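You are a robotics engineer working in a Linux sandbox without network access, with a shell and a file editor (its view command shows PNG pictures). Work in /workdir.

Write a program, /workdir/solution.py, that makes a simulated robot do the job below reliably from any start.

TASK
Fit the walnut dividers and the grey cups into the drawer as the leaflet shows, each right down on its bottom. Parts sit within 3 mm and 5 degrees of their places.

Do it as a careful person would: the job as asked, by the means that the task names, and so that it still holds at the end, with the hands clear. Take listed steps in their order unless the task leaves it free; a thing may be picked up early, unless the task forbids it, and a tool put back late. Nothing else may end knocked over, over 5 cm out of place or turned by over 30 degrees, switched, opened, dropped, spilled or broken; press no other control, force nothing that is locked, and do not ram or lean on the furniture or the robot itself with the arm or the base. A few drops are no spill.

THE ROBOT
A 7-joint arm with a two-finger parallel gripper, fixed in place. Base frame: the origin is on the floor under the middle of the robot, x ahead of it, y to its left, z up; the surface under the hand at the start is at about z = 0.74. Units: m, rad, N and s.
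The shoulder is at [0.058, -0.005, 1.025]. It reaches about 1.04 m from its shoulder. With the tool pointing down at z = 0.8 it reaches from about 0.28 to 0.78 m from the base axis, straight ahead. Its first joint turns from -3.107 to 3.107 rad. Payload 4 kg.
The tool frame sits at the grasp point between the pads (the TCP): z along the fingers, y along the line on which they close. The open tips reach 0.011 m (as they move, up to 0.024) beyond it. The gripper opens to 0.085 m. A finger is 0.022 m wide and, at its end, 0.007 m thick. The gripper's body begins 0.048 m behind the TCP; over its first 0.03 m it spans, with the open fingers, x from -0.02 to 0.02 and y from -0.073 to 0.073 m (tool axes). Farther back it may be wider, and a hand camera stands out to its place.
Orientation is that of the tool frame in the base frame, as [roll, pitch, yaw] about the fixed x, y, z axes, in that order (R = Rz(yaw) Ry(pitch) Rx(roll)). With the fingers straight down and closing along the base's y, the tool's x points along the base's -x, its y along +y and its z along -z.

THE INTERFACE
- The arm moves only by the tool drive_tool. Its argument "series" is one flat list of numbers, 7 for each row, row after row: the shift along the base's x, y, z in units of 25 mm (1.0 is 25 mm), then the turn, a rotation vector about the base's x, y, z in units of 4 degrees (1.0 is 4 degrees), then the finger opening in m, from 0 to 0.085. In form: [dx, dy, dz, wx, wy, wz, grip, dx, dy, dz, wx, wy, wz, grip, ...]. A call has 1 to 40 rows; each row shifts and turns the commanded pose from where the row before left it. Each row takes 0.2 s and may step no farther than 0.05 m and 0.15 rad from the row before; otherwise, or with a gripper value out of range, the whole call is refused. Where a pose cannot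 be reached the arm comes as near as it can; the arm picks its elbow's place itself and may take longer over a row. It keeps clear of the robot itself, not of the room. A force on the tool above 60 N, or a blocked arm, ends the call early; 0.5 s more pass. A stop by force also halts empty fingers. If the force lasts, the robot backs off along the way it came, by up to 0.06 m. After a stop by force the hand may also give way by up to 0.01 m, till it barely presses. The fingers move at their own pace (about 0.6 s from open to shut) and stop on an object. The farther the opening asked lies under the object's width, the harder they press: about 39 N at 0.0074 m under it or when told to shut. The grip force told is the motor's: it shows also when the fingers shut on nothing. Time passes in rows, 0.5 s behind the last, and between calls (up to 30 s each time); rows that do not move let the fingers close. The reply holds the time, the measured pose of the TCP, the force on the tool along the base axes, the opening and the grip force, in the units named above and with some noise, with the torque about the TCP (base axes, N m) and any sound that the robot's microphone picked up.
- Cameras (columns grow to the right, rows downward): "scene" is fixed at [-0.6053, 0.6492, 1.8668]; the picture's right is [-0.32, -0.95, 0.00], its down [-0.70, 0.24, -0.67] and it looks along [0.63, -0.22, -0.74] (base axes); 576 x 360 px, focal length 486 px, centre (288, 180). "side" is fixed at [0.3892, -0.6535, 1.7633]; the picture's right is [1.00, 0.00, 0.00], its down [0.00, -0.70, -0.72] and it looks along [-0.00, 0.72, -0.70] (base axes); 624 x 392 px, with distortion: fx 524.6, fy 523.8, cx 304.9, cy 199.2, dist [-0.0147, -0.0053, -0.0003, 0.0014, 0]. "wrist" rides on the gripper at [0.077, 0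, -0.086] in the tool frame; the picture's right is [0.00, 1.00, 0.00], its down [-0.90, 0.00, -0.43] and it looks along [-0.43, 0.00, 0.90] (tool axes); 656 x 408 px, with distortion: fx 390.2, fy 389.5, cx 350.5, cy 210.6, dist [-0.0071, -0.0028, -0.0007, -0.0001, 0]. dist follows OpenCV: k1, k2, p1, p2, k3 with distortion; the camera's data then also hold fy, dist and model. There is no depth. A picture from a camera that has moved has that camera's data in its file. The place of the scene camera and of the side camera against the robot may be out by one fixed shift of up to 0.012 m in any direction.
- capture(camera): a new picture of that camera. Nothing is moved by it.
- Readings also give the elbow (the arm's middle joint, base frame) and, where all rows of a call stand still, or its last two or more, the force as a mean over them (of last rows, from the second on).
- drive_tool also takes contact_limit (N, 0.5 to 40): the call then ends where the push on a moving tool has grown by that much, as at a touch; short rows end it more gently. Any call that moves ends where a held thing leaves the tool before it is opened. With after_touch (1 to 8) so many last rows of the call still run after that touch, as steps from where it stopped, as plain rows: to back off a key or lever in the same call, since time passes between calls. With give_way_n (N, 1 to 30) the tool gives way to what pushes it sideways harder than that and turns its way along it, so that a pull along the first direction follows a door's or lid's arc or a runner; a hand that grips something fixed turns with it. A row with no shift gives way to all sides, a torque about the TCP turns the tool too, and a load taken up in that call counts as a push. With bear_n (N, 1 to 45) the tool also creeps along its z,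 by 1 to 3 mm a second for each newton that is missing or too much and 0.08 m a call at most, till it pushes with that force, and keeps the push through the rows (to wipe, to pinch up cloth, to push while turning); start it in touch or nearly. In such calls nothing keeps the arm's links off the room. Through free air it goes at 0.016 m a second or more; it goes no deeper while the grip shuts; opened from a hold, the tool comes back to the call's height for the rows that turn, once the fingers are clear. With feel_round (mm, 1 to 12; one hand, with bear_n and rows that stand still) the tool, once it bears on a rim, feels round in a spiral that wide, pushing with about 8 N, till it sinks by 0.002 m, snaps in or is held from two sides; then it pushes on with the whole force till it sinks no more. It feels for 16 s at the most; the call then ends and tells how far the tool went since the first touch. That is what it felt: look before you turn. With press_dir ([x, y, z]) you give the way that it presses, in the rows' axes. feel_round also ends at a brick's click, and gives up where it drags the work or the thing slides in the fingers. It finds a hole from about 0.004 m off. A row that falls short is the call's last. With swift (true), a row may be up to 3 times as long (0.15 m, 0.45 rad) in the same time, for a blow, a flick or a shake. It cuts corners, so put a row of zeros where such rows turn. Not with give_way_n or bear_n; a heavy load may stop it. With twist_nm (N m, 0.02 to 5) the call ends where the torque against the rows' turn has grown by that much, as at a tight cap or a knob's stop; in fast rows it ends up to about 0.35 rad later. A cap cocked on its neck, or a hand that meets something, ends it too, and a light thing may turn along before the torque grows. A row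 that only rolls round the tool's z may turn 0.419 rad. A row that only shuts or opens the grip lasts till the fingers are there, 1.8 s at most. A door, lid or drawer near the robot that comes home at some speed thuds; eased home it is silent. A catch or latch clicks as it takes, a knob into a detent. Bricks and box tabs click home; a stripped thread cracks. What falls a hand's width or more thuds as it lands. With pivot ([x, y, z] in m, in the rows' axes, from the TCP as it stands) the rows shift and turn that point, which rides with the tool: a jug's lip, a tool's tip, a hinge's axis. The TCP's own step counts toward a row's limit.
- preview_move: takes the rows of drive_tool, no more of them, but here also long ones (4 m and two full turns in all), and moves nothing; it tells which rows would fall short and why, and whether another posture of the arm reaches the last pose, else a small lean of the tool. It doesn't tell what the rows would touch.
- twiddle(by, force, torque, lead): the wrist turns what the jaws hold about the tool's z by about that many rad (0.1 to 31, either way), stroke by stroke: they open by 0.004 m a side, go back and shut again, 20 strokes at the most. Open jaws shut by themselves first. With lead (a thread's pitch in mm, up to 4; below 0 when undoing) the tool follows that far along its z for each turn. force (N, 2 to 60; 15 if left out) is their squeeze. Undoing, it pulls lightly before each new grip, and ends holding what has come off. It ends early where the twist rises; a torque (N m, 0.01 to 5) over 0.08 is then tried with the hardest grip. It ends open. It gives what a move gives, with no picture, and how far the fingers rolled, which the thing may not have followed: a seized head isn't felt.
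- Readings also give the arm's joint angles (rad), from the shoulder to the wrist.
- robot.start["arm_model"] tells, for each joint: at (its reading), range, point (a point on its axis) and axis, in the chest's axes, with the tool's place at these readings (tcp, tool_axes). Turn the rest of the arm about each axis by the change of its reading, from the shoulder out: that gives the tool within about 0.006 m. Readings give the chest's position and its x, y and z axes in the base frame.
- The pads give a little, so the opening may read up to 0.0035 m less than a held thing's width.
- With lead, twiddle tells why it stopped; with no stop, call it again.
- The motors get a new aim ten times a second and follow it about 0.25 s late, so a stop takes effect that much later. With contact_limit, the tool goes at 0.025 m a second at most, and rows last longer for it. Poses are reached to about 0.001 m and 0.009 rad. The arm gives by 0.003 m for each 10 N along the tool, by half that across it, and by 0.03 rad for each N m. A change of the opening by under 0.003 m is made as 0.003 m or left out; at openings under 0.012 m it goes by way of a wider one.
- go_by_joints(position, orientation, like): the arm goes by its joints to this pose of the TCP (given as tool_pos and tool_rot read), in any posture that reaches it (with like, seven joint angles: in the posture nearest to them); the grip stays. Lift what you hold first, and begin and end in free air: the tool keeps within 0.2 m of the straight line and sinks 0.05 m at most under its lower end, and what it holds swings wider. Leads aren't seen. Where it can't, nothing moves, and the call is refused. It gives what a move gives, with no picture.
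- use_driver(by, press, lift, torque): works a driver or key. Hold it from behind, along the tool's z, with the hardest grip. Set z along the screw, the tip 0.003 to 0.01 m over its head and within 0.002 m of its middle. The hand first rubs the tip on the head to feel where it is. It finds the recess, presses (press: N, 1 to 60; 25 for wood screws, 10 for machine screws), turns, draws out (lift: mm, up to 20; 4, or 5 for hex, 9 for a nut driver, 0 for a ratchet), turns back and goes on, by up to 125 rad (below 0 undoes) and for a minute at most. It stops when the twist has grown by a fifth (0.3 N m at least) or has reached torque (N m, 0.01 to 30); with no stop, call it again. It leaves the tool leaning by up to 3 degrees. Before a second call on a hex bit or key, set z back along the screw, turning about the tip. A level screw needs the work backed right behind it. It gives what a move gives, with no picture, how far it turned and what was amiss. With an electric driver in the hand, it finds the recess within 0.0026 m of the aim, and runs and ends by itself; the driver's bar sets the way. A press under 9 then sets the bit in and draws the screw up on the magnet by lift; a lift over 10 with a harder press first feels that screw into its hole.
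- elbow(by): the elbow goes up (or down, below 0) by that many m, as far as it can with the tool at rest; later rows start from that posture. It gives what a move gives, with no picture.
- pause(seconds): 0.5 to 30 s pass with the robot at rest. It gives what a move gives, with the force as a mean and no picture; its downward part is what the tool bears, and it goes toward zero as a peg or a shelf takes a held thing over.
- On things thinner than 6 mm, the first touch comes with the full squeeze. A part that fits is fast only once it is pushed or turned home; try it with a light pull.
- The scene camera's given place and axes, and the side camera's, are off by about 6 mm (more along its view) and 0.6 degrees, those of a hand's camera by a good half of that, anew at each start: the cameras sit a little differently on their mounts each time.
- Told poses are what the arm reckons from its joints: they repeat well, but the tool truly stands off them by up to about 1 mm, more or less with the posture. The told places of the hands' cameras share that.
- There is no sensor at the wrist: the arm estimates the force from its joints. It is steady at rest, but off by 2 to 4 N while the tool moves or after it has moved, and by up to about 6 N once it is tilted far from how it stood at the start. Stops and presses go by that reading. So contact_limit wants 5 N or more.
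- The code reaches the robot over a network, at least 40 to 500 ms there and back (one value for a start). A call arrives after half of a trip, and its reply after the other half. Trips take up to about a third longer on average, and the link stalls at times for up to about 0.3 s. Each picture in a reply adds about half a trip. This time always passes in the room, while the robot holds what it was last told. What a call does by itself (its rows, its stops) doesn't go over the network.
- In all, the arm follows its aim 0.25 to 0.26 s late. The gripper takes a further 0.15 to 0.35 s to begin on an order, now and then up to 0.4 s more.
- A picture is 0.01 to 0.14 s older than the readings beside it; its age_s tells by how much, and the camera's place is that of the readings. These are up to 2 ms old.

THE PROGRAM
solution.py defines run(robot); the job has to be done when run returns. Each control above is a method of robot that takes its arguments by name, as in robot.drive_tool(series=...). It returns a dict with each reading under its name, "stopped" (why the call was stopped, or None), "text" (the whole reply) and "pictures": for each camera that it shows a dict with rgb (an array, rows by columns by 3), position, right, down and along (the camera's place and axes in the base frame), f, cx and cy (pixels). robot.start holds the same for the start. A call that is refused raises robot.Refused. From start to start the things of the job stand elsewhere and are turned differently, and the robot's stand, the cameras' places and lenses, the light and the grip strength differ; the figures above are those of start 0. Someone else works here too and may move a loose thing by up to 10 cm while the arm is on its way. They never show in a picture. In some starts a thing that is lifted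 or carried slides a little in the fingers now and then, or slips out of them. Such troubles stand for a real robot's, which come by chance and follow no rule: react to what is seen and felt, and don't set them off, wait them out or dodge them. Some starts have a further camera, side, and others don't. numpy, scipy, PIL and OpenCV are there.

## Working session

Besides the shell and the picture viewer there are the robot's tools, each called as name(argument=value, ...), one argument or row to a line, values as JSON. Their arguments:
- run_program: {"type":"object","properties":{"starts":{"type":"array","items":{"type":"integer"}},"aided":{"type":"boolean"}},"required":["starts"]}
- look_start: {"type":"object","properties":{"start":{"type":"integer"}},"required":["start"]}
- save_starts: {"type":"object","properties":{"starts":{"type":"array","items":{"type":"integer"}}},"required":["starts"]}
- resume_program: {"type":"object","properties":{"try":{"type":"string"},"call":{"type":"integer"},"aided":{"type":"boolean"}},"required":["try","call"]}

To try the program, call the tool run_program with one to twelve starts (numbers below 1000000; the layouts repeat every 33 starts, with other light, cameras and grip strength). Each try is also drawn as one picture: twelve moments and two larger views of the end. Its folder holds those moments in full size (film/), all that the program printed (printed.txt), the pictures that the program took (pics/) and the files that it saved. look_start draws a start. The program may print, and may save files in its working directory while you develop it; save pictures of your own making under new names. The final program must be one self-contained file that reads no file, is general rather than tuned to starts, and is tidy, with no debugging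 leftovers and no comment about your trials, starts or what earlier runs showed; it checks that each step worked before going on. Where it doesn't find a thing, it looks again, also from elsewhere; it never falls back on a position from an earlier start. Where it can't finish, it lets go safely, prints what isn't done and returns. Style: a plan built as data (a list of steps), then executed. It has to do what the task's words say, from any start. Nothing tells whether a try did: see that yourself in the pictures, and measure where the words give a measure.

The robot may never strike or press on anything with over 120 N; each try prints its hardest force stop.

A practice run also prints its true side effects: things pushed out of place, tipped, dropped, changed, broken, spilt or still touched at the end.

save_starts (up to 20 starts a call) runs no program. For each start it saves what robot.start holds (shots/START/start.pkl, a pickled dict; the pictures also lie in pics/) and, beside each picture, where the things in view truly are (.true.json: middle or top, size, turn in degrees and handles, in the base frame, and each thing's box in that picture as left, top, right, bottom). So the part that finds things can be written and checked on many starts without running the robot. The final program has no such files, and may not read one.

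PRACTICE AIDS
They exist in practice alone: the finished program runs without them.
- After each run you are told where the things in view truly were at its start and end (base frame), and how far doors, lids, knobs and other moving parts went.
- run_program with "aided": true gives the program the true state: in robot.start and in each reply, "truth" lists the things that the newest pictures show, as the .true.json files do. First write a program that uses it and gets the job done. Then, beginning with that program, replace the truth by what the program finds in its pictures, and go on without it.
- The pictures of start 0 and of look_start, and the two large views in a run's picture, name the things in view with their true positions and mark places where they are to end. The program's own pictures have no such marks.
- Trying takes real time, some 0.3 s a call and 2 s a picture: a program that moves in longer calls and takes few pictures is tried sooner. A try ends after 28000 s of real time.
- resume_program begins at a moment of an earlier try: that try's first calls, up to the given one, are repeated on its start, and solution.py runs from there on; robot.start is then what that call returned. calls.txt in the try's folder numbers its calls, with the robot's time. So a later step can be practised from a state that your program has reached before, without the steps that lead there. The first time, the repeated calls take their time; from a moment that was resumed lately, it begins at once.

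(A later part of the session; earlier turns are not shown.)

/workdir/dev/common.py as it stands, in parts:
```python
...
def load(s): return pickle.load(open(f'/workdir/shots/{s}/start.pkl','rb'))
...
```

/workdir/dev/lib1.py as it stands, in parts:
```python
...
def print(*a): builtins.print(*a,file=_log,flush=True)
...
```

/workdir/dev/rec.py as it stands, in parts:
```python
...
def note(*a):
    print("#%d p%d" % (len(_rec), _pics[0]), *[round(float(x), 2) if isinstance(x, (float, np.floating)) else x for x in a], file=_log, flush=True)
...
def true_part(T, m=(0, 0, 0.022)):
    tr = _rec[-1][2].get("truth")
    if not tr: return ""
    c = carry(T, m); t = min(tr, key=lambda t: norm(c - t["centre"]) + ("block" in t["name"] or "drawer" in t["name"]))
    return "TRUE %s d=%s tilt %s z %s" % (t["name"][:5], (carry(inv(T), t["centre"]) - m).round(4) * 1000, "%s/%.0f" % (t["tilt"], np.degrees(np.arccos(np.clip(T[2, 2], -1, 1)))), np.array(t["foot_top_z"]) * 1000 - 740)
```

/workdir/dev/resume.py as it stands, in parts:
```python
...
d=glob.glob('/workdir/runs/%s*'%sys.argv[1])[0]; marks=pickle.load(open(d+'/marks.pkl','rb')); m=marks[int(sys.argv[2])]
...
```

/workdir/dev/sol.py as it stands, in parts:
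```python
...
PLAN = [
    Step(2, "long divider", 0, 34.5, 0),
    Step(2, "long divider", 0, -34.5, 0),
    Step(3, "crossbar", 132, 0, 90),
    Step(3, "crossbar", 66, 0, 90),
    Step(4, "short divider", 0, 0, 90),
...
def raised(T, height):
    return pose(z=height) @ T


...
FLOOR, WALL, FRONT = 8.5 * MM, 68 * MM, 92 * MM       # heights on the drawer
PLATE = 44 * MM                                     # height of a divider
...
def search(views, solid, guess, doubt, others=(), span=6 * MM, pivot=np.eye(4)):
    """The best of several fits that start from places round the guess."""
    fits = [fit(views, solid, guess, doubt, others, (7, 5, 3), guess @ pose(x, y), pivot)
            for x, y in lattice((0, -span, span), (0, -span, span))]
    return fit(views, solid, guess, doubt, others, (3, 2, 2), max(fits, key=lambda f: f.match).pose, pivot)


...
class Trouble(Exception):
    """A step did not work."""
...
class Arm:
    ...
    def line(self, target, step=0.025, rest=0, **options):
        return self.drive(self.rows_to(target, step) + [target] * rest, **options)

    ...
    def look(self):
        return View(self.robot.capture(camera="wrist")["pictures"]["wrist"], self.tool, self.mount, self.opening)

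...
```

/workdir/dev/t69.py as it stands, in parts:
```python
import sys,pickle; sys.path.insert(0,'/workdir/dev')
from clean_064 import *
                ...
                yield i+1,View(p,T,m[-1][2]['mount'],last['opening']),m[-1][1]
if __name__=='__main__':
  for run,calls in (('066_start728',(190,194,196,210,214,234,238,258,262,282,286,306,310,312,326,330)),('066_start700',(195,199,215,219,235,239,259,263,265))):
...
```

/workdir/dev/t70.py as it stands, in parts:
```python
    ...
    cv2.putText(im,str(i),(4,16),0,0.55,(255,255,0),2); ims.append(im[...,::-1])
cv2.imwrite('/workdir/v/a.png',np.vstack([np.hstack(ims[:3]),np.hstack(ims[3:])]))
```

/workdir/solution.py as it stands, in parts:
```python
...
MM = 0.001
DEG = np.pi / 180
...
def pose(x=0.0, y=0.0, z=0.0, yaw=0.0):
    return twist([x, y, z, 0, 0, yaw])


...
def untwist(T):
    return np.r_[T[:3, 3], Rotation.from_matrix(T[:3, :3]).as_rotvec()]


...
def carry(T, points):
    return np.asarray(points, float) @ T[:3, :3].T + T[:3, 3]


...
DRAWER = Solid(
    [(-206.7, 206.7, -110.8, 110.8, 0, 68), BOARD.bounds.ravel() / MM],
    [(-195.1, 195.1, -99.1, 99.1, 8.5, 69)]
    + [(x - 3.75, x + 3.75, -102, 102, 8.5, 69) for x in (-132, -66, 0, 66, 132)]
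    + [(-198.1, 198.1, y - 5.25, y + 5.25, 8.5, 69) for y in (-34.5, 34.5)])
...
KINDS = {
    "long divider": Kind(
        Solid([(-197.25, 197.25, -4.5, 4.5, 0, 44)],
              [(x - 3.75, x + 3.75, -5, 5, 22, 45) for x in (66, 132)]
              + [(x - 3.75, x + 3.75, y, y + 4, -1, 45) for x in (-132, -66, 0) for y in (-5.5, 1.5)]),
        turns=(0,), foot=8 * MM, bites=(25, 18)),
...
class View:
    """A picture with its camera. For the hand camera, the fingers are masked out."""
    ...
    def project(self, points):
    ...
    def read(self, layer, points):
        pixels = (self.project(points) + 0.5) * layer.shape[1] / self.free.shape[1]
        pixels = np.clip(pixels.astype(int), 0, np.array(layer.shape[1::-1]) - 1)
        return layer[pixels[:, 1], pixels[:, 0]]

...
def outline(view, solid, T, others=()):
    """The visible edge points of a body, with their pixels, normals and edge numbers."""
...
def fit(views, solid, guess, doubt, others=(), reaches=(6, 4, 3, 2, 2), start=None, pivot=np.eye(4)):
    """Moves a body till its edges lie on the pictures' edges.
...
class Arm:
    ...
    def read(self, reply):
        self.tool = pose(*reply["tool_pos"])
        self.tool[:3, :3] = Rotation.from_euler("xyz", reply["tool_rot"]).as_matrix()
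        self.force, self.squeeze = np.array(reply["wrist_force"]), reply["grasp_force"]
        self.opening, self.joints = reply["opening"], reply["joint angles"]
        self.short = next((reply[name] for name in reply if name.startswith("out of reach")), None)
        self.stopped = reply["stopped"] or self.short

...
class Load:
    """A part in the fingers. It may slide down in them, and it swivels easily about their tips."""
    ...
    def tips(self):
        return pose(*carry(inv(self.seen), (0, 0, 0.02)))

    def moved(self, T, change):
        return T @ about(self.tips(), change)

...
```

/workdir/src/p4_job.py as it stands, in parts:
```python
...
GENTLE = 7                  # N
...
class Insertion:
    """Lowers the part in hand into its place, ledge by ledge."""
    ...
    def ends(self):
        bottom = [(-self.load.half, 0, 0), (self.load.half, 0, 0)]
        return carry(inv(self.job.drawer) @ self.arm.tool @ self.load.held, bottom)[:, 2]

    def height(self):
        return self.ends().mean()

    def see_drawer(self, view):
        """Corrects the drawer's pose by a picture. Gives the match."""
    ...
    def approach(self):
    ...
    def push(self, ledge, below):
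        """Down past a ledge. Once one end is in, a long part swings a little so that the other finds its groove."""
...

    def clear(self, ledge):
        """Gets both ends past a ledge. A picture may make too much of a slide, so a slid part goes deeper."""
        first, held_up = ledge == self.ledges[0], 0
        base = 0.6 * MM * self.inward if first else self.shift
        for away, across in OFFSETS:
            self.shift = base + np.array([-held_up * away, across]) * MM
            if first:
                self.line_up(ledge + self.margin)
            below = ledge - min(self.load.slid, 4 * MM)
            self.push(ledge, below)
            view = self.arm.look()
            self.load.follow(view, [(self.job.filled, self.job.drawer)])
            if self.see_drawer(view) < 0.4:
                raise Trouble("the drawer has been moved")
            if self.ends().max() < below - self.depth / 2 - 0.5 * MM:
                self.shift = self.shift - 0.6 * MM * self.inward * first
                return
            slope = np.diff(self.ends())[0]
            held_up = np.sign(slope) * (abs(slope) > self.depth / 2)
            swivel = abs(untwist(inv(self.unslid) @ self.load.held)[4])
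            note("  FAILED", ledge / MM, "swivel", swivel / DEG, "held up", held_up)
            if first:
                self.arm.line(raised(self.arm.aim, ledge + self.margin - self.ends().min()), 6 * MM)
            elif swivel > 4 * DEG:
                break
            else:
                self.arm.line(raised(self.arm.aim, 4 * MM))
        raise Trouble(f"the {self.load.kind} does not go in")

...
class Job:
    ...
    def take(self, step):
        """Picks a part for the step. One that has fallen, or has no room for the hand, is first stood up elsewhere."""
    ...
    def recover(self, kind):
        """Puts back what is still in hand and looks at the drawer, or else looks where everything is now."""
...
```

```bash
cd /workdir; cp dev/clean_064.py solution.py; grep -hE "RESULT|TROUBLE|CRASH" runs/068*/log.txt | cut -c1-170
```

```text
#14 p4 RESULT plain PASS [ 0.32  0.2  -0.18 -0.37 -0.07] 0.36 [46.93 46.48] False
#38 p10 RESULT across FAIL [ 0.01 -0.04  0.21 -0.11  0.23] 11.36 [53.73 41.03] False
#67 p17 RESULT swing FAIL [ 0.82  0.66  0.13 -0.58  0.03] 0.71 [63.7  62.97] True
#96 p24 RESULT slow FAIL [ 0.89 -0.36 -0.15 -1.02 -0.1 ] 0.88 [63.16 62.59] True
#120 p30 RESULT plain PASS [ 0.    0.19  0.17 -0.38  0.03] 0.71 [47.48 46.82] False
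#149 p37 RESULT across FAIL [ 1.38  0.07 -0.06 -1.71 -0.04] -8.6 [55.14 65.23] True
#178 p44 RESULT swing FAIL [ 1.3   0.08 -0.14 -1.75  0.06] -9.63 [56.75 67.5 ] True
#214 p52 RESULT slow FAIL [-0.09  0.41  0.22 -1.01  0.  ] 7.02 [51.73 43.79] False
#244 p59 RESULT plain FAIL [ 0.82  0.16  0.04 -2.09 -0.08] -10.91 [53.38 65.83] False
#268 p65 RESULT across PASS [ 0.29  0.37 -0.09 -0.56 -0.05] -0.98 [46.23 47.55] False
#292 p71 RESULT swing PASS [ 0.25 -0.21  0.02 -0.19  0.25] -0.45 [47.49 48.16] False
#316 p77 RESULT slow FAIL [ 0.17  0.28  0.07 -0.03 -0.13] 7.82 [51.87 42.95] False
#340 p83 RESULT plain PASS [-0.01 -0.47 -0.06 -0.22  0.04] -0.32 [46.72 47.26] False
#374 p91 RESULT across FAIL [-0.01  0.69  0.05 -0.3   0.1 ] 7.5 [51.98 43.75] False
#398 p97 RESULT swing PASS [-0.56 -0.01  0.07  1.42 -0.01] -1.32 [46.59 48.08] False
#422 p103 RESULT slow PASS [ 0.33 -0.07 -0.15 -0.78  0.14] 1.98 [48.4  46.15] False
#446 p109 RESULT plain PASS [ 0.36  0.07  0.24 -0.25  0.01] -0.52 [47.05 47.71] False
#470 p115 RESULT across FAIL [-0.44  0.04 -0.23  0.08 -0.14] 9.95 [53.3  42.06] False
#494 p121 RESULT swing PASS [ 0.52 -0.29  0.02 -0.53 -0.12] -1.11 [46.4  47.66] False
#523 p128 RESULT slow FAIL [ 0.65 -0.09 -0.05 -0.56  0.01] -10.43 [54.56 66.21] True
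```

```bash
cd /workdir; sed -n '/^#3[0-9] /,/^#18[0-9] /p' runs/068*/log.txt | grep -v "put down\|drawer 0.9. \[  4\|shut" | cut -c1-165 | head -52; python3 - <<'E'
import pickle,numpy as np
np.set_printoptions(precision=3,suppress=True,linewidth=200)
s,rec=pickle.load(open('/workdir/runs/068_start728/rec.pkl','rb'))
for i in (10,12,33,35,36,62,63,65,92,94,145,147):
    n,k,r=rec[i]; print(i+1,n,len(k.get('series',[]))//7,np.array(r.get('tool_pos')),np.array(r.get('joint angles')),r.get('wrist_force'),r.get('torque'),(r.get('stopped') or '')[:30])
E
```

```text
#32 p8    hand 0.97 [-0.6   0.02 -0.8   0.01 -0.15 -0.04] 
#32 p8    drawer 0.91 [ 0.29  0.6   0.43 -0.02 -0.   -0.03] ends [98.44 98.52] TRUE short d=[-0.2 -0.6 -0.5] tilt 0/0 z [ 98. 142.]
#34 p8    settle [-0.49 -0.13 64.15 -0.01 -0.06  0.18]
#35 p8   push 68.0 [-0.6 -0. ] True [-0.09 -0.13 54.15 -0.01 -0.06  0.18] [ 0.4 -0.1 -0.4]
#36 p9    follow 0.95 -0.17 0.95 0.42
#36 p9    drawer 0.91 [ 0.29 -0.46 -0.24 -0.1  -0.01 -0.02] ends [62.52 62.79] TRUE short d=[-1.   0.3 -0.1] tilt 0/0 z [ 63. 107.]
#38 p10    follow 0.98 11.53 0.94 0.28
#38 p10    drawer 0.84 [-0.24  0.28  0.32  0.05  0.07  0.04] ends [54.1  41.32] TRUE short d=[ 0.4 -0.4 -0.4] tilt 0/11 z [47. 91.]
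#38 p10 RESULT across FAIL [ 0.01 -0.04  0.21 -0.11  0.23] 11.36 [53.73 41.03] False
#44 p11   !! drive_tool stopped in row 15: the force on the tool changed by as much as was asked []
#50 p13 PICK short divider tilt 14.0 roll 48.17 seen 0.91 91 [-0.74 -0.16 -0.2   0.05 -0.01  0.21] TRUE short d=[ 0.3 -0.3 -0.2] tilt 0/0 z [ 8. 52.]
#56 p14    hand 0.95 [ 0.15 -0.03  1.35  0.01 -0.06 -0.07] 
#56 p14    drawer 0.91 [-0.35  0.36  0.19 -0.03  0.03  0.05] ends [99.02 98.91] TRUE short d=[ 0.2 -0.2  0. ] tilt 0/0 z [ 99. 143.]
#58 p14    settle [-0.48 -0.26 64.68  0.06  0.07 -0.14]
#59 p14   push 68.0 [-0.6 -0. ] True [-0.38  0.15 54.78  0.06  0.07 -0.14] [1.4 1.1 1. ]
#60 p15    follow 0.94 7.06 0.94 -1.84
#60 p15    drawer 0.89 [ 0.28 -0.08  0.24 -0.03 -0.01  0.01] ends [67.28 59.26] TRUE short d=[ 0.7  0.1 -0.2] tilt 0/7 z [ 63. 107.]
#60 p15   FAILED 68.0 swivel 7.06 held up -1.0
#63 p15    settle [ 0.4  -0.39 63.76 -0.01  0.15 -0.08]
#64 p15   push 68.0 [ 0.1 -0. ] True [-0.09  0.32 55.36 -0.01  0.15 -0.08] [-0.3  0.4  0.8]
#65 p16    follow 0.96 -0.5 0.96 -0.41
#65 p16    drawer 0.88 [-0.03 -0.26  0.08 -0.03  0.   -0.06] ends [63.69 64.07] TRUE short d=[-0.3 -0.1 -0.3] tilt 7/0 z [ 60. 112.]
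#66 p16   !! drive_tool stopped in row 3: the force on the tool changed by as much as was asked []
#67 p17    follow 0.92 1.21 0.92 0.49
#67 p17    drawer 0.89 [ 0.31  0.21  0.05 -0.   -0.01  0.08] ends [63.74 63.03] TRUE short d=[ 0.2 -0.1  0.1] tilt 9/1 z [ 60. 113.]
#67 p17 RESULT swing FAIL [ 0.82  0.66  0.13 -0.58  0.03] 0.71 [63.7  62.97] True
#73 p18   !! drive_tool stopped in row 15: the force on the tool changed by as much as was asked []
#79 p20 PICK short divider tilt 14.0 roll 48.53 seen 0.8 92 [-0.07  0.05 -0.15  0.06 -0.01  0.68] TRUE short d=[-0.6  0.3 -0. ] tilt 0/0 z [ 8. 52.]
#85 p21    hand 0.87 [ 0.17  0.07  1.65  0.01  0.08 -0.14] 
#85 p21    drawer 0.92 [-0.15 -0.01  0.3  -0.05  0.05 -0.05] ends [98.53 98.54] TRUE short d=[-0.   0.3  0.5] tilt 0/0 z [ 98. 143.]
#87 p21    settle [-0.13 -0.24 64.33  0.14 -0.06 -0.13]
#88 p21   push 68.0 [-0.6 -0. ] True [-0.32  0.37 54.23  0.14 -0.06 -0.13] [0.8 0.7 0.1]
#89 p22    follow 0.94 7.07 0.73 -1.78
#89 p22    drawer 0.9 [ 0.31  0.15 -0.15 -0.04 -0.    0.03] ends [66.68 58.81] TRUE short d=[-0.5  0.2  0.1] tilt 0/7 z [ 63. 107.]
#89 p22   FAILED 68.0 swivel 7.07 held up -1.0
#92 p22    settle [ 0.52  0.26 63.89 -0.08  0.2  -0.14]
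#93 p22   push 68.0 [ 0.1 -0. ] True [ 0.37 -0.13 55.29 -0.08  0.14 -0.14] [ 0.9 -0.4  1.7]
#94 p23    follow 0.94 -0.63 0.94 -0.42
#94 p23    drawer 0.9 [-0.17 -0.08  0.24 -0.04  0.01 -0.03] ends [63.54 64.1 ] TRUE short d=[0.2 0.4 0. ] tilt 7/0 z [ 60. 112.]
#95 p23   !! drive_tool stopped in row 3: the force on the tool changed by as much as was asked []
#96 p24    follow 0.94 1.52 0.94 0.84
#96 p24    drawer 0.86 [ 0.23 -0.34  0.12 -0.04 -0.01 -0.  ] ends [63.28 62.72] TRUE short d=[-0.7  0.6  0.6] tilt 9/1 z [ 59. 112.]
#96 p24 RESULT slow FAIL [ 0.89 -0.36 -0.15 -1.02 -0.1 ] 0.88 [63.16 62.59] True
#102 p25   !! drive_tool stopped in row 16: the force on the tool changed by as much as was asked []
#108 p27 PICK short divider tilt 14.0 roll 49.24 seen 0.86 92 [-0.28  0.26 -0.16  0.04 -0.01 -0.05] TRUE short d=[-0.3 -0.2  0.1] tilt 0/0 z [ 8. 52.]
#114 p28    hand 0.91 [ 0.14 -0.04  0.25  0.01  0.1  -0.07] 
#114 p28    drawer 0.94 [ 0.14 -0.39  0.23 -0.05  0.07  0.03] ends [98.07 98.08] TRUE short d=[ 0.5  0.2 -0.1] tilt 0/0 z [ 98. 142.]
#116 p28    settle [-0.28  0.31 64.24  0.14 -0.07 -0.01]
#117 p28   push 68.0 [-0.6 -0. ] True [-0.37  0.02 54.54  0.14 -0.07 -0.01] [1.1 0.1 0.6]
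#118 p29    follow 0.94 -0.29 0.94 -0.01
#118 p29    drawer 0.89 [-0.04  0.12 -0.05 -0.03  0.02 -0.05] ends [62.84 63.25] TRUE short d=[ 0.3 -0.3  0.7] tilt 0/0 z [ 64. 108.]
#119 p29   push 52.5 [0. 0.] True [ 0.    0.19 39.4   0.17 -0.38  0.03] [ 0.4  0.5 -0.4]
11 drive_tool 7 [ 0.529 -0.08   0.848] [-0.202  0.52  -0.012  1.915 -0.058  0.504  0.241] [1.9, -0.5, -0.4] [0.23, 0.31, 0.04] 
13 drive_tool 9 [ 0.53  -0.079  0.832] [-0.202  0.553 -0.014  1.929 -0.059  0.457  0.241] [1.8, -0.6, -0.7] [0.13, 0.39, -0.03] 
34 go_by_joints 0 [ 0.528 -0.079  0.857] [-0.208  0.501 -0.014  1.909 -0.07   0.527  0.258] [0.9, 0.8, -0.6] [-0.11, 0.2, 0.1] 
36 capture 0 None None None None 
37 drive_tool 23 [ 0.529 -0.08   0.832] [-0.213  0.553 -0.019  1.93  -0.073  0.456  0.265] [1.8, 0.8, 0.2] [-0.01, 0.31, 0.0] 
63 go_by_joints 0 [ 0.526 -0.08   0.857] [-0.307  0.456 -0.11   2.075 -0.108  0.257  0.318] [0.3, 1.0, -0.3] [0.1, 0.12, -0.22] 
64 drive_tool 7 [ 0.525 -0.079  0.849] [-0.307  0.475 -0.112  2.086 -0.108  0.227  0.319] [-0.3, 0.4, 0.8] [0.11, 0.03, 0.04] 
66 drive_tool 23 [ 0.526 -0.079  0.848] [-0.311  0.476 -0.117  2.087 -0.11   0.222  0.321] [0.2, 0.1, -0.3] [0.1, 0.04, -0.11] stopped in row 3: the force on
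93 drive_tool 7 [ 0.526 -0.079  0.848] [-0.326  0.478 -0.14   2.084 -0.04   0.222  0.253] [0.9, -0.4, 1.7] [0.2, 0.2, -0.02] 
95 drive_tool 23 [ 0.526 -0.08   0.848] [-0.332  0.478 -0.145  2.094 -0.04   0.206  0.255] [0.2, 0.6, -0.5] [0.12, 0.05, 0.0] stopped in row 3: the force on
146 drive_tool 7 [ 0.525 -0.079  0.847] [-0.403  0.478 -0.215  2.175 -0.042  0.052  0.274] [0.9, 0.0, 0.7] [0.29, 0.35, -0.03] 
148 drive_tool 23 [ 0.525 -0.079  0.844] [-0.405  0.487 -0.218  2.185 -0.04   0.024  0.276] [0.3, 0.6, 0.7] [0.18, 0.21, -0.18] stopped in row 4: the force on
```

```bash
cd /workdir/dev; cat > t71.py <<'E'
# replays a recorded dev run offline and stores every call of Load.follow with the true tilt
import sys,pickle,os,glob,cv2,numpy as np
run=sys.argv[1]; d='/workdir/runs/'+run
start,rec=pickle.load(open(d+'/rec.pkl','rb')); os.makedirs('/tmp/rp'+run,exist_ok=True); os.chdir('/tmp/rp'+run)
g={'__name__':'sol'}; exec(open(d+'/solution.py').read(),g)
class R:
    Refused=type('Refused',(Exception,),{}); i=0
    def __getattr__(s,n):
        def call(**k):
            name,old,rep=rec[R.i]; R.i+=1; assert name==n,(R.i,name,n); rep=dict(rep)
            if rep.get('pictures'): rep['pictures']={c:{**p,'rgb':cv2.imdecode(p['rgb'],1)} for c,p in rep['pictures'].items()}
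            return rep
        return call
r=R(); r.start=start; out=[]; old=g['Load'].follow
def follow(self,view,others):
    rep=rec[R.i-1][2]; T=view.tool@self.seen; c=g['carry'](T,(0,0,0.022))
    t=min(rep['truth'],key=lambda t:np.linalg.norm(c-t['centre'])+('block' in t['name'] or 'drawer' in t['name']))
    out.append(dict(run=run,call=R.i,kind=self.kind,seen=self.seen,held=self.held,tool=view.tool,camera=view.camera,opening=view.opening,pic=rep['pictures']['wrist'],
        edges=others[0][0].edges,boxes=others[0][0].boxes,drawer=others[0][1],truth=t))
    return old(self,view,others)
g['Load'].follow=follow
g['run'](r); pickle.dump(out,open('/workdir/dev/follow_%s.pkl'%run,'wb')); print(run,len(out),R.i,len(rec))
E
(python3 t71.py 066_start728; python3 t71.py 067_start728) 2>&1 | grep -v Setback & (python3 t71.py 066_start700; python3 t71.py 068_start728) 2>&1 | grep -v Setback; wait
cat > t72.py <<'E'
import sys,pickle,glob; sys.path.insert(0,'/workdir/dev')
from clean_064 import *
np.set_printoptions(precision=2,suppress=True,linewidth=200); U=np.repeat([MM,DEG],3)
def cases(pat='*'):
    for f in sorted(glob.glob('/workdir/dev/follow_%s.pkl'%pat)):
        for c in pickle.load(open(f,'rb')):
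            p=dict(c['pic']); p['rgb']=cv2.imdecode(p['rgb'],1)
            v=View(p,c['tool'],inv(c['tool'])@c['camera'],c['opening'])
            L=Load.__new__(Load); L.kind=c['kind']; L.solid=KINDS[L.kind].solid; L.half=L.solid.bounds[0,1]; L.seen,L.held,L.slid=c['seen'],c['held'],0.0
            F=copy(DRAWER); F.edges,F.boxes=c['edges'],c['boxes']
            yield c,v,L,[(F,c['drawer'])]
if __name__=='__main__':
    ims=[]
    for c,v,L,O in cases('066*'):
        if (c['run'][-3:],c['call']) not in (('728',216),('728',240),('728',312),('700',241)): continue
        doubt,starts=L.SWIVELS; guess,pivot=v.tool@L.seen,L.tips()
        fits=[fit([v],L.solid,guess,doubt,O,(7,5,3,2,2),L.moved(guess,s),pivot) for s in starts]
        print(c['run'],c['call'],[(round(f.match,2),f.count,round(untwist(inv(guess@pivot)@f.pose@pivot)[4]/DEG,1)) for f in fits])
        best=max(fits,key=lambda f:f.match); k=2.2; cx=v.project(carry(guess,[[0,0,0.044]]))[0,0]; M=np.array([[k,0,70-k*cx],[0,k,-k*90]])
        for T in (guess,best.pose):
            im=(255*(cv2.warpAffine(v.image,M,(140,700),flags=cv2.INTER_CUBIC).clip(0,255)/255)**0.7).astype(np.uint8).copy()
            for p in outline(v,L.solid,T,O)[1]@M[:,:2].T+M[:,2]: cv2.circle(im,tuple(p.round().astype(int)),1,(0,255,0),-1)
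            cv2.putText(im,str(c['call']),(4,16),0,0.55,(255,0,0),2); ims.append(im[...,::-1])
    cv2.imwrite('/workdir/v/a.png',np.hstack(ims))
E
python3 t72.py
```

```text
066_start700 24 334 334
068_start728 50 533 533
066_start728 30 401 401
067_start728 48 501 501
066_start700 241 [(0.86, 34, np.float64(0.3)), (0.86, 34, np.float64(0.2)), (0.75, 34, np.float64(3.2)), (0.72, 34, np.float64(-1.8)), (0.97, 33, np.float64(14.4))]
066_start728 216 [(0.88, 39, np.float64(0.1)), (0.88, 39, np.float64(0.1)), (0.98, 41, np.float64(9.1)), (0.92, 39, np.float64(0.2)), (0.98, 41, np.float64(9.1))]
066_start728 240 [(0.91, 39, np.float64(1.9)), (0.94, 39, np.float64(0.1)), (0.82, 40, np.float64(4.4)), (0.79, 39, np.float64(-1.3)), (1.0, 39, np.float64(9.7))]
066_start728 312 [(0.94, 41, np.float64(0.5)), (0.94, 41, np.float64(0.5)), (0.82, 41, np.float64(2.8)), (0.94, 41, np.float64(0.5)), (0.87, 40, np.float64(8.8))]
```

View /workdir/v/a.png

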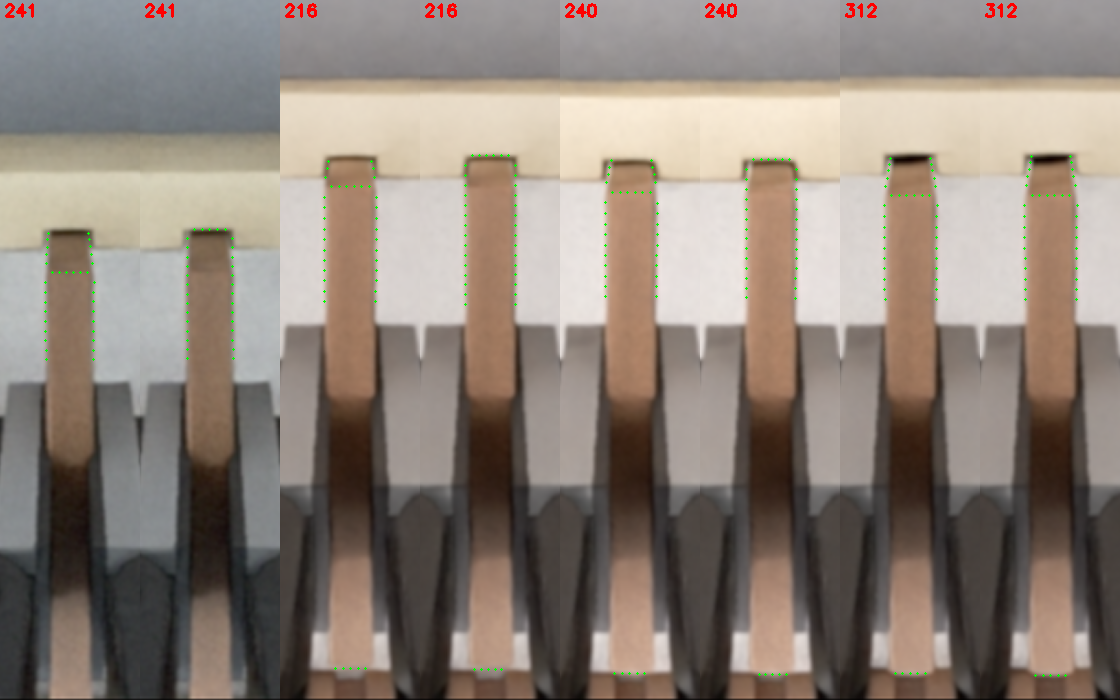

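```bash
cd /workdir/runs; python3 - <<'E'
import glob,re,collections
n=collections.Counter(); bad=collections.defaultdict(list); picks=collections.Counter()
for f in sorted(glob.glob('0[3-6]*/log.txt')):
    if f[:3] in('067','068') : continue
    kind=None
    L=open(f).read().split('\n')
    for i,l in enumerate(L):
        m=re.search(r'PICK (\w+) .*?tilt ([\d.]+)',l)
        if m: kind,tilt=m[1],2*round(float(m[2])/2); picks[tilt]+=kind=='short'; first=True
        m=re.search(r'follow ([\d.]+) (-?[\d.]+) ',l)
        if m and kind=='short':
            n[tilt]+=1
            if abs(float(m[2]))>2.5:
                t=re.search(r'tilt (\d+/\d+)',L[i+1]); bad[tilt].append('%s:%.0f%s'%(f[:3]+'/'+f[9:-8],float(m[2]),'('+t[1]+')' if t else ''))
for t in sorted(n): print(t,picks[t],n[t],len(bad[t]),' '.join(bad[t][:14]))
E
grep -n "def seating_grasps" -A16 ../src/p4_job.py
```

```text
0 520 851 32 033/39:-9(11/9) 033/39:8(2/8) 033/39:7(90/8) 033/39:-5(90/1) 033/39:3 033/39:-4 033/39:-7(159/7) 033/39:-3(151/3) 033/39:-10(149/10) 033/39:6(139/6) 033/39:-9 033/39:-7(156/8) 033/39:10(148/10) 033/39:-7(0/8)
2 20 35 1 032/35:-6(0/6)
4 8 10 0 
6 5 4 0 
8 4 4 0 
10 5 4 0 
12 12 22 6 038/167:11 066/700:14(0/14) 066/728:9(0/9) 066/728:10(0/10) 066/728:8(0/8) 066/728:10(0/10)
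14 1 2 1 032/35:10(0/10)
16 3 2 0 
22 4 7 1 038/167:-11
32 1 2 1 032/34:-3(5/3)
49:def seating_grasps(step, part, drawer):
50-    """Grasps by the faces that take a standing part to its place. The fingers cannot follow a cup into its cell."""
51-    kind = KINDS[step.kind]
52-    for own in (0, 90) if step.kind == "cup" else (0,):
53-        turned = part._replace(pose=part.pose @ pose(yaw=own * DEG))
54-        for side, tilt, bite in lattice((0, 180), np.arange(-20, 51, 2) * DEG, kind.bites):
55-            grip = grip_on(step.kind, side, tilt, bite)
56-            cost = abs(tilt) + max(0, -tilt) + 0.2 * DEG * (25 - bite) ** 1.5
57-            spare = (bite - 12) * MM if step.kind == "cup" else 0.0
58-            for turn in kind.turns:
59-                seat = drawer @ seat_of(step, turn)
60-                if stretch(raised(seat @ grip, spare + 0.1)) < 0.724:
61-                    yield Grasp(cost, turned, grip, seat, spare)
62-
63-
64-def loose_grips(part, bodies, tilts=range(-50, 71, 5)):
65-    """Cost and grip for the ways to take a part from above, however it lies, each as deep as there is room for."""
```

```bash
cd /workdir/dev; python3 - <<'E'
p='/workdir/src/p4_job.py'; s=open(p).read()
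a='''(25 - bite) ** 1.5
'''
assert s.count(a)==1
s=s.replace(a,a+'''            if step.kind == "short divider" and 9 * DEG < tilt < 19 * DEG:
                cost += 12 * DEG                    # its end, seen nearly edge-on, would look as if it had swivelled
''')
open(p,'w').write(s)
E
cat > xmap.py <<'E'

def go(job):
    step = PLAN[len(job.done)]; ledge = FLOOR + PLATE
    job.tried, job.fresh = [], False
    for _ in range(14):
        try:
            job.take(step); ins = Insertion(job, step); ins.approach()
            for l in ins.ledges: ins.clear(l)
            note("RESULT PASS")
        except Trouble as e: note("TROUBLE", e)
        job.recover(step.kind)
E
cat > fstat.py <<'E'
import sys,glob,re
for f in sorted(glob.glob('/workdir/runs/%s*/log.txt'%sys.argv[1])):
    L=open(f).read().split('\n'); s=''; kind=None
    for i,l in enumerate(L):
        m=re.search(r'PICK (\w+) .*?tilt ([\d.]+)',l)
        if m: kind=m[1]; s+=' | t%.0f:'%float(m[2]) if kind=='short' else ''
        m=re.search(r'follow ([\d.]+) (-?[\d.]+) ',l)
        if m and kind=='short':
            t=re.search(r'tilt (\d+)/',L[i+1]); s+=' %.1f'%float(m[2])+('(true %s)'%t[1] if t and (abs(float(m[2]))>2 or int(t[1])>1) else '')
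        if 'TROUBLE' in l or 'CRASH' in l: s+=' ['+l.split(' ',2)[2][8:60]+']'
    print(f.split('/')[-2],s)
E
python3 resume.py 066_start728 8 xmap.py
```

```text
try 066_start728 call 202
```

resume_program(
  try="066_start728",
  call=202,
  aided=true,
)

```text
start 728: the program ran to its end; ended at 1192 s after 403 calls; force stops 0; side effects: none; picture: runs/069_start728/film.png
truly, at the start (base frame, m): long divider middle [0.649, -0.095, 0.77], turned -100.0 degrees; long divider middle [0.689, -0.103, 0.77], turned -100.0 degrees; notched crossbar middle [0.464, 0.165, 0.77], turned -72.0 degrees; notched crossbar middle [0.477, 0.125, 0.77], turned -72.0 degrees; short divider middle [0.376, -0.426, 0.77], turned -105.0 degrees; short divider middle [0.364, -0.469, 0.77], turned -105.0 degrees; short divider middle [0.353, -0.513, 0.77], turned -105.0 degrees; short divider middle [0.655, -0.424, 0.77], turned -81.0 degrees; short divider middle [0.663, -0.469, 0.77], turned -81.0 degrees; short divider middle [0.67, -0.513, 0.77], turned -81.0 degrees; square cup middle [0.404, 0.379, 0.769], turned 91.0 degrees; square cup middle [0.505, 0.257, 0.769], turned 79.0 degrees; square cup middle [0.734, 0.229, 0.769], turned -63.0 degrees; narrow slotted block middle [0.47, 0.145, 0.751], turned -72.0 degrees; grooved drawer middle [0.465, -0.155, 0.786], turned -90.0 degrees; long slotted block middle [0.669, -0.099, 0.751], turned -10.0 degrees
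truly, at the end (base frame, m): long divider middle [0.5, -0.145, 0.771], turned -90.0 degrees; long divider middle [0.431, -0.145, 0.771], turned -90.0 degrees; notched crossbar middle [0.465, -0.211, 0.771], turned -90.0 degrees; notched crossbar middle [0.465, -0.277, 0.771], turned -90.0 degrees; short divider middle [0.465, -0.146, 0.771], turned -90.0 degrees; short divider middle [0.465, -0.013, 0.771], turned -90.0 degrees; short divider middle [0.396, -0.079, 0.771], turned -90.0 degrees; short divider middle [0.535, -0.145, 0.771], turned -90.0 degrees; short divider middle [0.669, -0.461, 0.77], turned -80.0 degrees; short divider middle [0.67, -0.506, 0.77], turned -80.0 degrees; square cup middle [0.404, 0.379, 0.769], turned 91.0 degrees; square cup middle [0.505, 0.257, 0.769], turned 79.0 degrees; square cup middle [0.734, 0.229, 0.769], turned -63.0 degrees; grooved drawer middle [0.465, -0.155, 0.786], turned -90.0 degrees; long slotted block middle [0.668, -0.099, 0.751], turned -10.0 degrees
```

```bash
cd /workdir; cp dev/clean_064.py solution.py; python3 dev/fstat.py 069
```

```text
069_start728  | t20: 4.6(true 0) -4.5(true 4) 3.9(true 0) -3.7(true 4) -0.5 5.1(true 0) [the short divider does not go in] | t20: 1.4 -0.2 | t20: 2.3(true 0) -1.3 | t20: 3.9(true 0) -3.6(true 4) 2.6(true 0) 0.4 | t20: 4.3(true 0) -3.2(true 0) | t20: 2.9(true 0) -1.1 | t20: 1.9 -0.1 | t20: 3.0(true 0) -2.8(true 3) 1.6(true 3) | t20: 3.5(true 0) -1.6 | t20: 1.6 -1.1 | t20: 4.7(true 0) -4.9(true 5) 5.1(true 0) -4.9 [the short divider has moved in the fingers] | t20: 4.3(true 0) -4.0(true 4) 4.0(true 0) -3.8(true 4) 2.9(true 5) | t20: 3.1(true 0) -1.7 | t20: 0.9 0.7
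```

```bash
cd /workdir/dev; python3 t71.py 069_start728 | grep -v Setback; cat > t73.py <<'E'
from t72 import *
ims=[]; n=0
for c,v,L,O in cases('069*'):
    if c['truth']['tilt'] or abs((v.tool@L.seen)[2,0])>0.02: continue
    doubt,starts=L.SWIVELS; guess,pivot=v.tool@L.seen,L.tips()
    fits=[fit([v],L.solid,guess,doubt,O,(7,5,3,2,2),L.moved(guess,s),pivot) for s in starts]
    sw=[float(round(untwist(inv(guess@pivot)@f.pose@pivot)[4]/DEG,1)) for f in fits]
    best=max(fits,key=lambda f:f.match+0.05*(f is fits[0]))
    if abs(sw[[f is best for f in fits].index(True)])<3.4: continue
    print(c['call'],[(round(f.match,2),s) for f,s in zip(fits,sw)])
    k=3; cx,cy=v.project(carry(guess,[[0.032,0,0.044]]))[0]; M=np.array([[k,0,70-k*cx],[0,k,140-k*cy]])
    for T in (guess,best.pose):
        im=(255*(cv2.warpAffine(v.image,M,(140,300),flags=cv2.INTER_CUBIC).clip(0,255)/255)**0.7).astype(np.uint8).copy()
        for p in outline(v,L.solid,T,O)[1]@M[:,:2].T+M[:,2]: cv2.circle(im,tuple(p.round().astype(int)),1,(0,255,0),-1)
        cv2.putText(im,str(c['call']),(4,16),0,0.55,(255,0,0),2); ims.append(im[...,::-1])
    n+=1
    if n==4: break
cv2.imwrite('/workdir/v/a.png',np.hstack(ims))
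E
python3 t73.py
```

```text
069_start728 40 403 403
12 [(1.0, 4.6), (0.97, 1.2), (1.0, 4.6), (1.0, -0.7), (1.0, 4.6)]
22 [(0.98, 3.9), (0.93, -2.2), (0.98, 3.9), (0.94, -1.8), (0.98, 3.9)]
34 [(0.96, 5.1), (0.98, 1.6), (0.96, 5.1), (0.81, -2.4), (0.96, 5.1)]
104 [(1.0, 3.9), (0.89, -2.0), (1.0, 3.9), (0.73, -1.3), (1.0, 3.9)]
```

View /workdir/v/a.png

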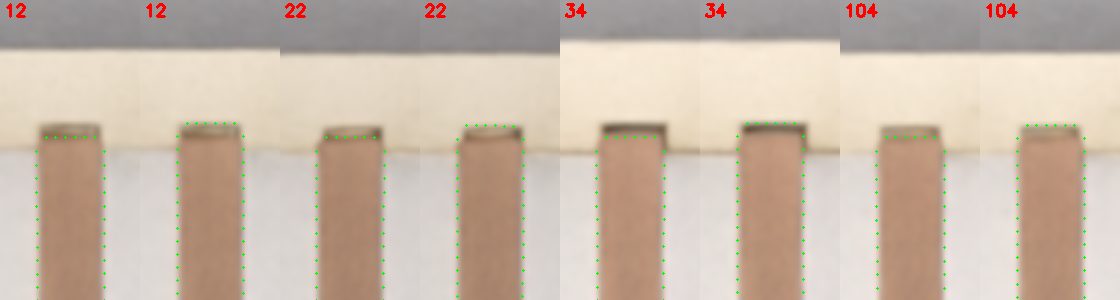

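```bash
cd /workdir/dev; python3 - <<'E'
p='/workdir/src/p4_job.py'; s=open(p).read()
def rep(a,b):
    global s
    assert s.count(a)==1,a
    s=s.replace(a,b)
rep('''            if step.kind == "short divider" and 9 * DEG < tilt < 19 * DEG:
                cost += 12 * DEG                    # its end, seen nearly edge-on, would look as if it had swivelled
''','')
rep('''    def clear(self, ledge):
''','''    def watch(self):
        """Takes in how the part and the drawer stand now."""
        view = self.arm.look()
        self.load.follow(view, [(self.job.filled, self.job.drawer)])
        if self.see_drawer(view) < 0.4:
            raise Trouble("the drawer has been moved")

    def is_under(self, level):
        """Whether both ends have come down below this level.

        In a picture, a groove's edge can pass for the end of a short divider that has swivelled.
        But an end that goes on sinking with the hand is not held up.
        """
        before = copy(self.load)
        self.watch()
        high = self.ends().max()
        if high < level or self.height() > level or self.load.kind != "short divider":
            return high < level
        self.arm.line(raised(self.arm.aim, -4 * MM), MM, contact_limit=GENTLE)
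        self.watch()
        sinks = self.ends().max() < high - 2.5 * MM and self.load.slid == before.slid
        note("  SECOND LOOK", sinks, high / MM, self.ends() / MM)
        if sinks:
            self.load.held, self.load.seen = before.held, before.seen
        return sinks

    def clear(self, ledge):
''')
rep('''            self.push(ledge, below)
            view = self.arm.look()
            self.load.follow(view, [(self.job.filled, self.job.drawer)])
            if self.see_drawer(view) < 0.4:
                raise Trouble("the drawer has been moved")
            if self.ends().max() < below - self.depth / 2 - 0.5 * MM:
''','''            self.push(ledge, below)
            if self.is_under(below - self.depth / 2 - 0.5 * MM):
''')
open(p,'w').write(s)
E
cat > xmap.py <<'E'

def go(job):
    global seating_grasps, OFFSETS
    step = PLAN[len(job.done)]; plain, offsets = seating_grasps, OFFSETS
    job.tried, job.fresh = [], False
    for least, block in [(0, 0), (19, 0)] * 5 + [(0, 2), (19, 2), (0, 1), (19, 1)] * 2:
        seating_grasps = lambda *a: (g for g in plain(*a) if -g.grip[2, 2] <= np.cos(least * DEG))
        try:
            job.take(step); ins = Insertion(job, step); ins.approach(); note("CASE", least, block)
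            for n, l in enumerate(ins.ledges):
                OFFSETS = ([(0, 1.6)] if block == n + 1 else []) + offsets
                if block == 2 == n + 1: OFFSETS = offsets; ins.shift = ins.shift + 1.8 * MM * ins.inward
                ins.clear(l)
            note("RESULT PASS", true_part(job.arm.tool @ job.load.held))
        except Trouble as e: note("TROUBLE", e)
        job.recover(step.kind)
E
cat > fstat.py <<'E'
import sys,glob,re
for f in sorted(glob.glob('/workdir/runs/%s*/log.txt'%sys.argv[1])):
    L=open(f).read().split('\n'); s=''; kind=None
    for i,l in enumerate(L):
        m=re.search(r'PICK (\w+) .*?tilt ([\d.]+)',l)
        if m: kind=m[1]; s+=(' | ' if len(sys.argv)<3 else '\n')+'t%.0f:'%float(m[2]) if kind=='short' else ''
        if 'CASE' in l: s+=' block'+l.split()[-1]
        m=re.search(r'follow ([\d.]+) (-?[\d.]+) ',l)
        if m and kind=='short':
            t=re.search(r'tilt (\d+)/',L[i+1]); s+=' %.0f'%float(m[2])+('(true %s)'%t[1] if t and (abs(float(m[2]))>2 or int(t[1])>1) else '')
        if 'SECOND' in l: s+=' <sinks>' if 'True' in l else ' <held>'
        if 'FAILED' in l: s+=' FAILED'+l.split()[3][:2]
        if 'RESULT' in l: s+=' ok'
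        if 'TROUBLE' in l or 'CRASH' in l: s+=' ['+l.split(' ',2)[2][-26:]+']'
    print(f.split('/')[-2],s)
E
python3 resume.py 066_start728 8 xmap.py
```

```text
try 066_start728 call 202
```

resume_program(
  try="066_start728",
  call=202,
  aided=true,
)

```text
start 728: the program ran to its end; ended at 1339 s after 454 calls; force stops 0; side effects: none; picture: runs/070_start728/film.png
truly, at the start (base frame, m): long divider middle [0.649, -0.095, 0.77], turned -100.0 degrees; long divider middle [0.689, -0.103, 0.77], turned -100.0 degrees; notched crossbar middle [0.464, 0.165, 0.77], turned -72.0 degrees; notched crossbar middle [0.477, 0.125, 0.77], turned -72.0 degrees; short divider middle [0.376, -0.426, 0.77], turned -105.0 degrees; short divider middle [0.364, -0.469, 0.77], turned -105.0 degrees; short divider middle [0.353, -0.513, 0.77], turned -105.0 degrees; short divider middle [0.655, -0.424, 0.77], turned -81.0 degrees; short divider middle [0.663, -0.469, 0.77], turned -81.0 degrees; short divider middle [0.67, -0.513, 0.77], turned -81.0 degrees; square cup middle [0.404, 0.379, 0.769], turned 91.0 degrees; square cup middle [0.505, 0.257, 0.769], turned 79.0 degrees; square cup middle [0.734, 0.229, 0.769], turned -63.0 degrees; narrow slotted block middle [0.47, 0.145, 0.751], turned -72.0 degrees; grooved drawer middle [0.465, -0.155, 0.786], turned -90.0 degrees; long slotted block middle [0.669, -0.099, 0.751], turned -10.0 degrees
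truly, at the end (base frame, m): long divider middle [0.5, -0.143, 0.771], turned -90.0 degrees; long divider middle [0.43, -0.144, 0.771], turned -90.0 degrees; notched crossbar middle [0.465, -0.21, 0.771], turned -90.0 degrees; notched crossbar middle [0.465, -0.276, 0.771], turned -90.0 degrees; short divider middle [0.465, -0.144, 0.771], turned -89.0 degrees; short divider middle [0.464, -0.012, 0.771], turned -90.0 degrees; short divider middle [0.395, -0.078, 0.771], turned -90.0 degrees; short divider middle [0.534, -0.144, 0.771], turned -90.0 degrees; short divider middle [0.667, -0.462, 0.77], turned -78.0 degrees; short divider middle [0.673, -0.507, 0.77], turned -77.0 degrees; square cup middle [0.404, 0.379, 0.769], turned 91.0 degrees; square cup middle [0.505, 0.257, 0.769], turned 79.0 degrees; square cup middle [0.734, 0.229, 0.769], turned -63.0 degrees; grooved drawer middle [0.465, -0.153, 0.786], turned -90.0 degrees; long slotted block middle [0.668, -0.099, 0.751], turned -10.0 degrees
```

```bash
cd /workdir; cp dev/clean_064.py solution.py; python3 dev/fstat.py 070 v
```

```text
070_start728 
t12: block0 0 10(true 0) -3(true 0) <sinks> ok
t20: block0 3(true 0) -2 ok
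t12: block0 -0 9(true 0) -1 <sinks> ok
t20: block0 5(true 0) -1 <sinks> 1 ok
t12: block0 0 10(true 0) -2(true 0) <sinks> ok
t20: block0 4(true 0) -1 <sinks> 2(true 0) ok
t12: block0 -0 -0 ok
t20: block0 3(true 0) -1 ok
t14: block0 7 [r has moved in the fingers]
t20: block0 1 0 ok
t12: block2 0 1 ok
t20: block2 2(true 0) 2(true 1) FAILED52 [ort divider does not go in]
t14: block1 -1 7(true 0) -1 <sinks> ok
t20: block1 3(true 0) -3(true 0) ok
t14: block2 10(true 0) -0 <sinks> 1 FAILED52 0(true 2) FAILED52 8(true 2) FAILED52 [ort divider does not go in]
t20: block2 1 4(true 1) FAILED52 [ort divider does not go in]
t14: block1 -0 -0 ok
t20: block1 2 0 ok
```

```bash
cd /workdir/dev; python3 strip.py /workdir/solution.py; python3 -m py_compile /workdir/solution.py && echo compiled; grep -nE 'note|mark\(|open\(' /workdir/solution.py; diff clean_064.py /workdir/solution.py; cp /workdir/solution.py clean_071.py; md5sum clean_071.py
```

```text
used once: []
lines 1756 longest 120 over 125: 0
compiled
1298a1299,1323
>     def watch(self):
>         """Takes in how the part and the drawer stand now."""
>         view = self.arm.look()
>         self.load.follow(view, [(self.job.filled, self.job.drawer)])
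>         if self.see_drawer(view) < 0.4:
>             raise Trouble("the drawer has been moved")
> 
>     def is_under(self, level):
>         """Whether both ends have come down below this level.
> 
>         In a picture, a groove's edge can pass for the end of a short divider that has swivelled.
>         But an end that goes on sinking with the hand is not held up.
>         """
>         before = copy(self.load)
>         self.watch()
>         high = self.ends().max()
>         if high < level or self.height() > level or self.load.kind != "short divider":
>             return high < level
>         self.arm.line(raised(self.arm.aim, -4 * MM), MM, contact_limit=GENTLE)
>         self.watch()
>         sinks = self.ends().max() < high - 2.5 * MM and self.load.slid == before.slid
>         if sinks:
>             self.load.held, self.load.seen = before.held, before.seen
>         return sinks
> 
1309,1313c1334
<             view = self.arm.look()
<             self.load.follow(view, [(self.job.filled, self.job.drawer)])
<             if self.see_drawer(view) < 0.4:
<                 raise Trouble("the drawer has been moved")
<             if self.ends().max() < below - self.depth / 2 - 0.5 * MM:
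---
>             if self.is_under(below - self.depth / 2 - 0.5 * MM):
e6358b686bf8f07c9752186eb521172b  clean_071.py
```

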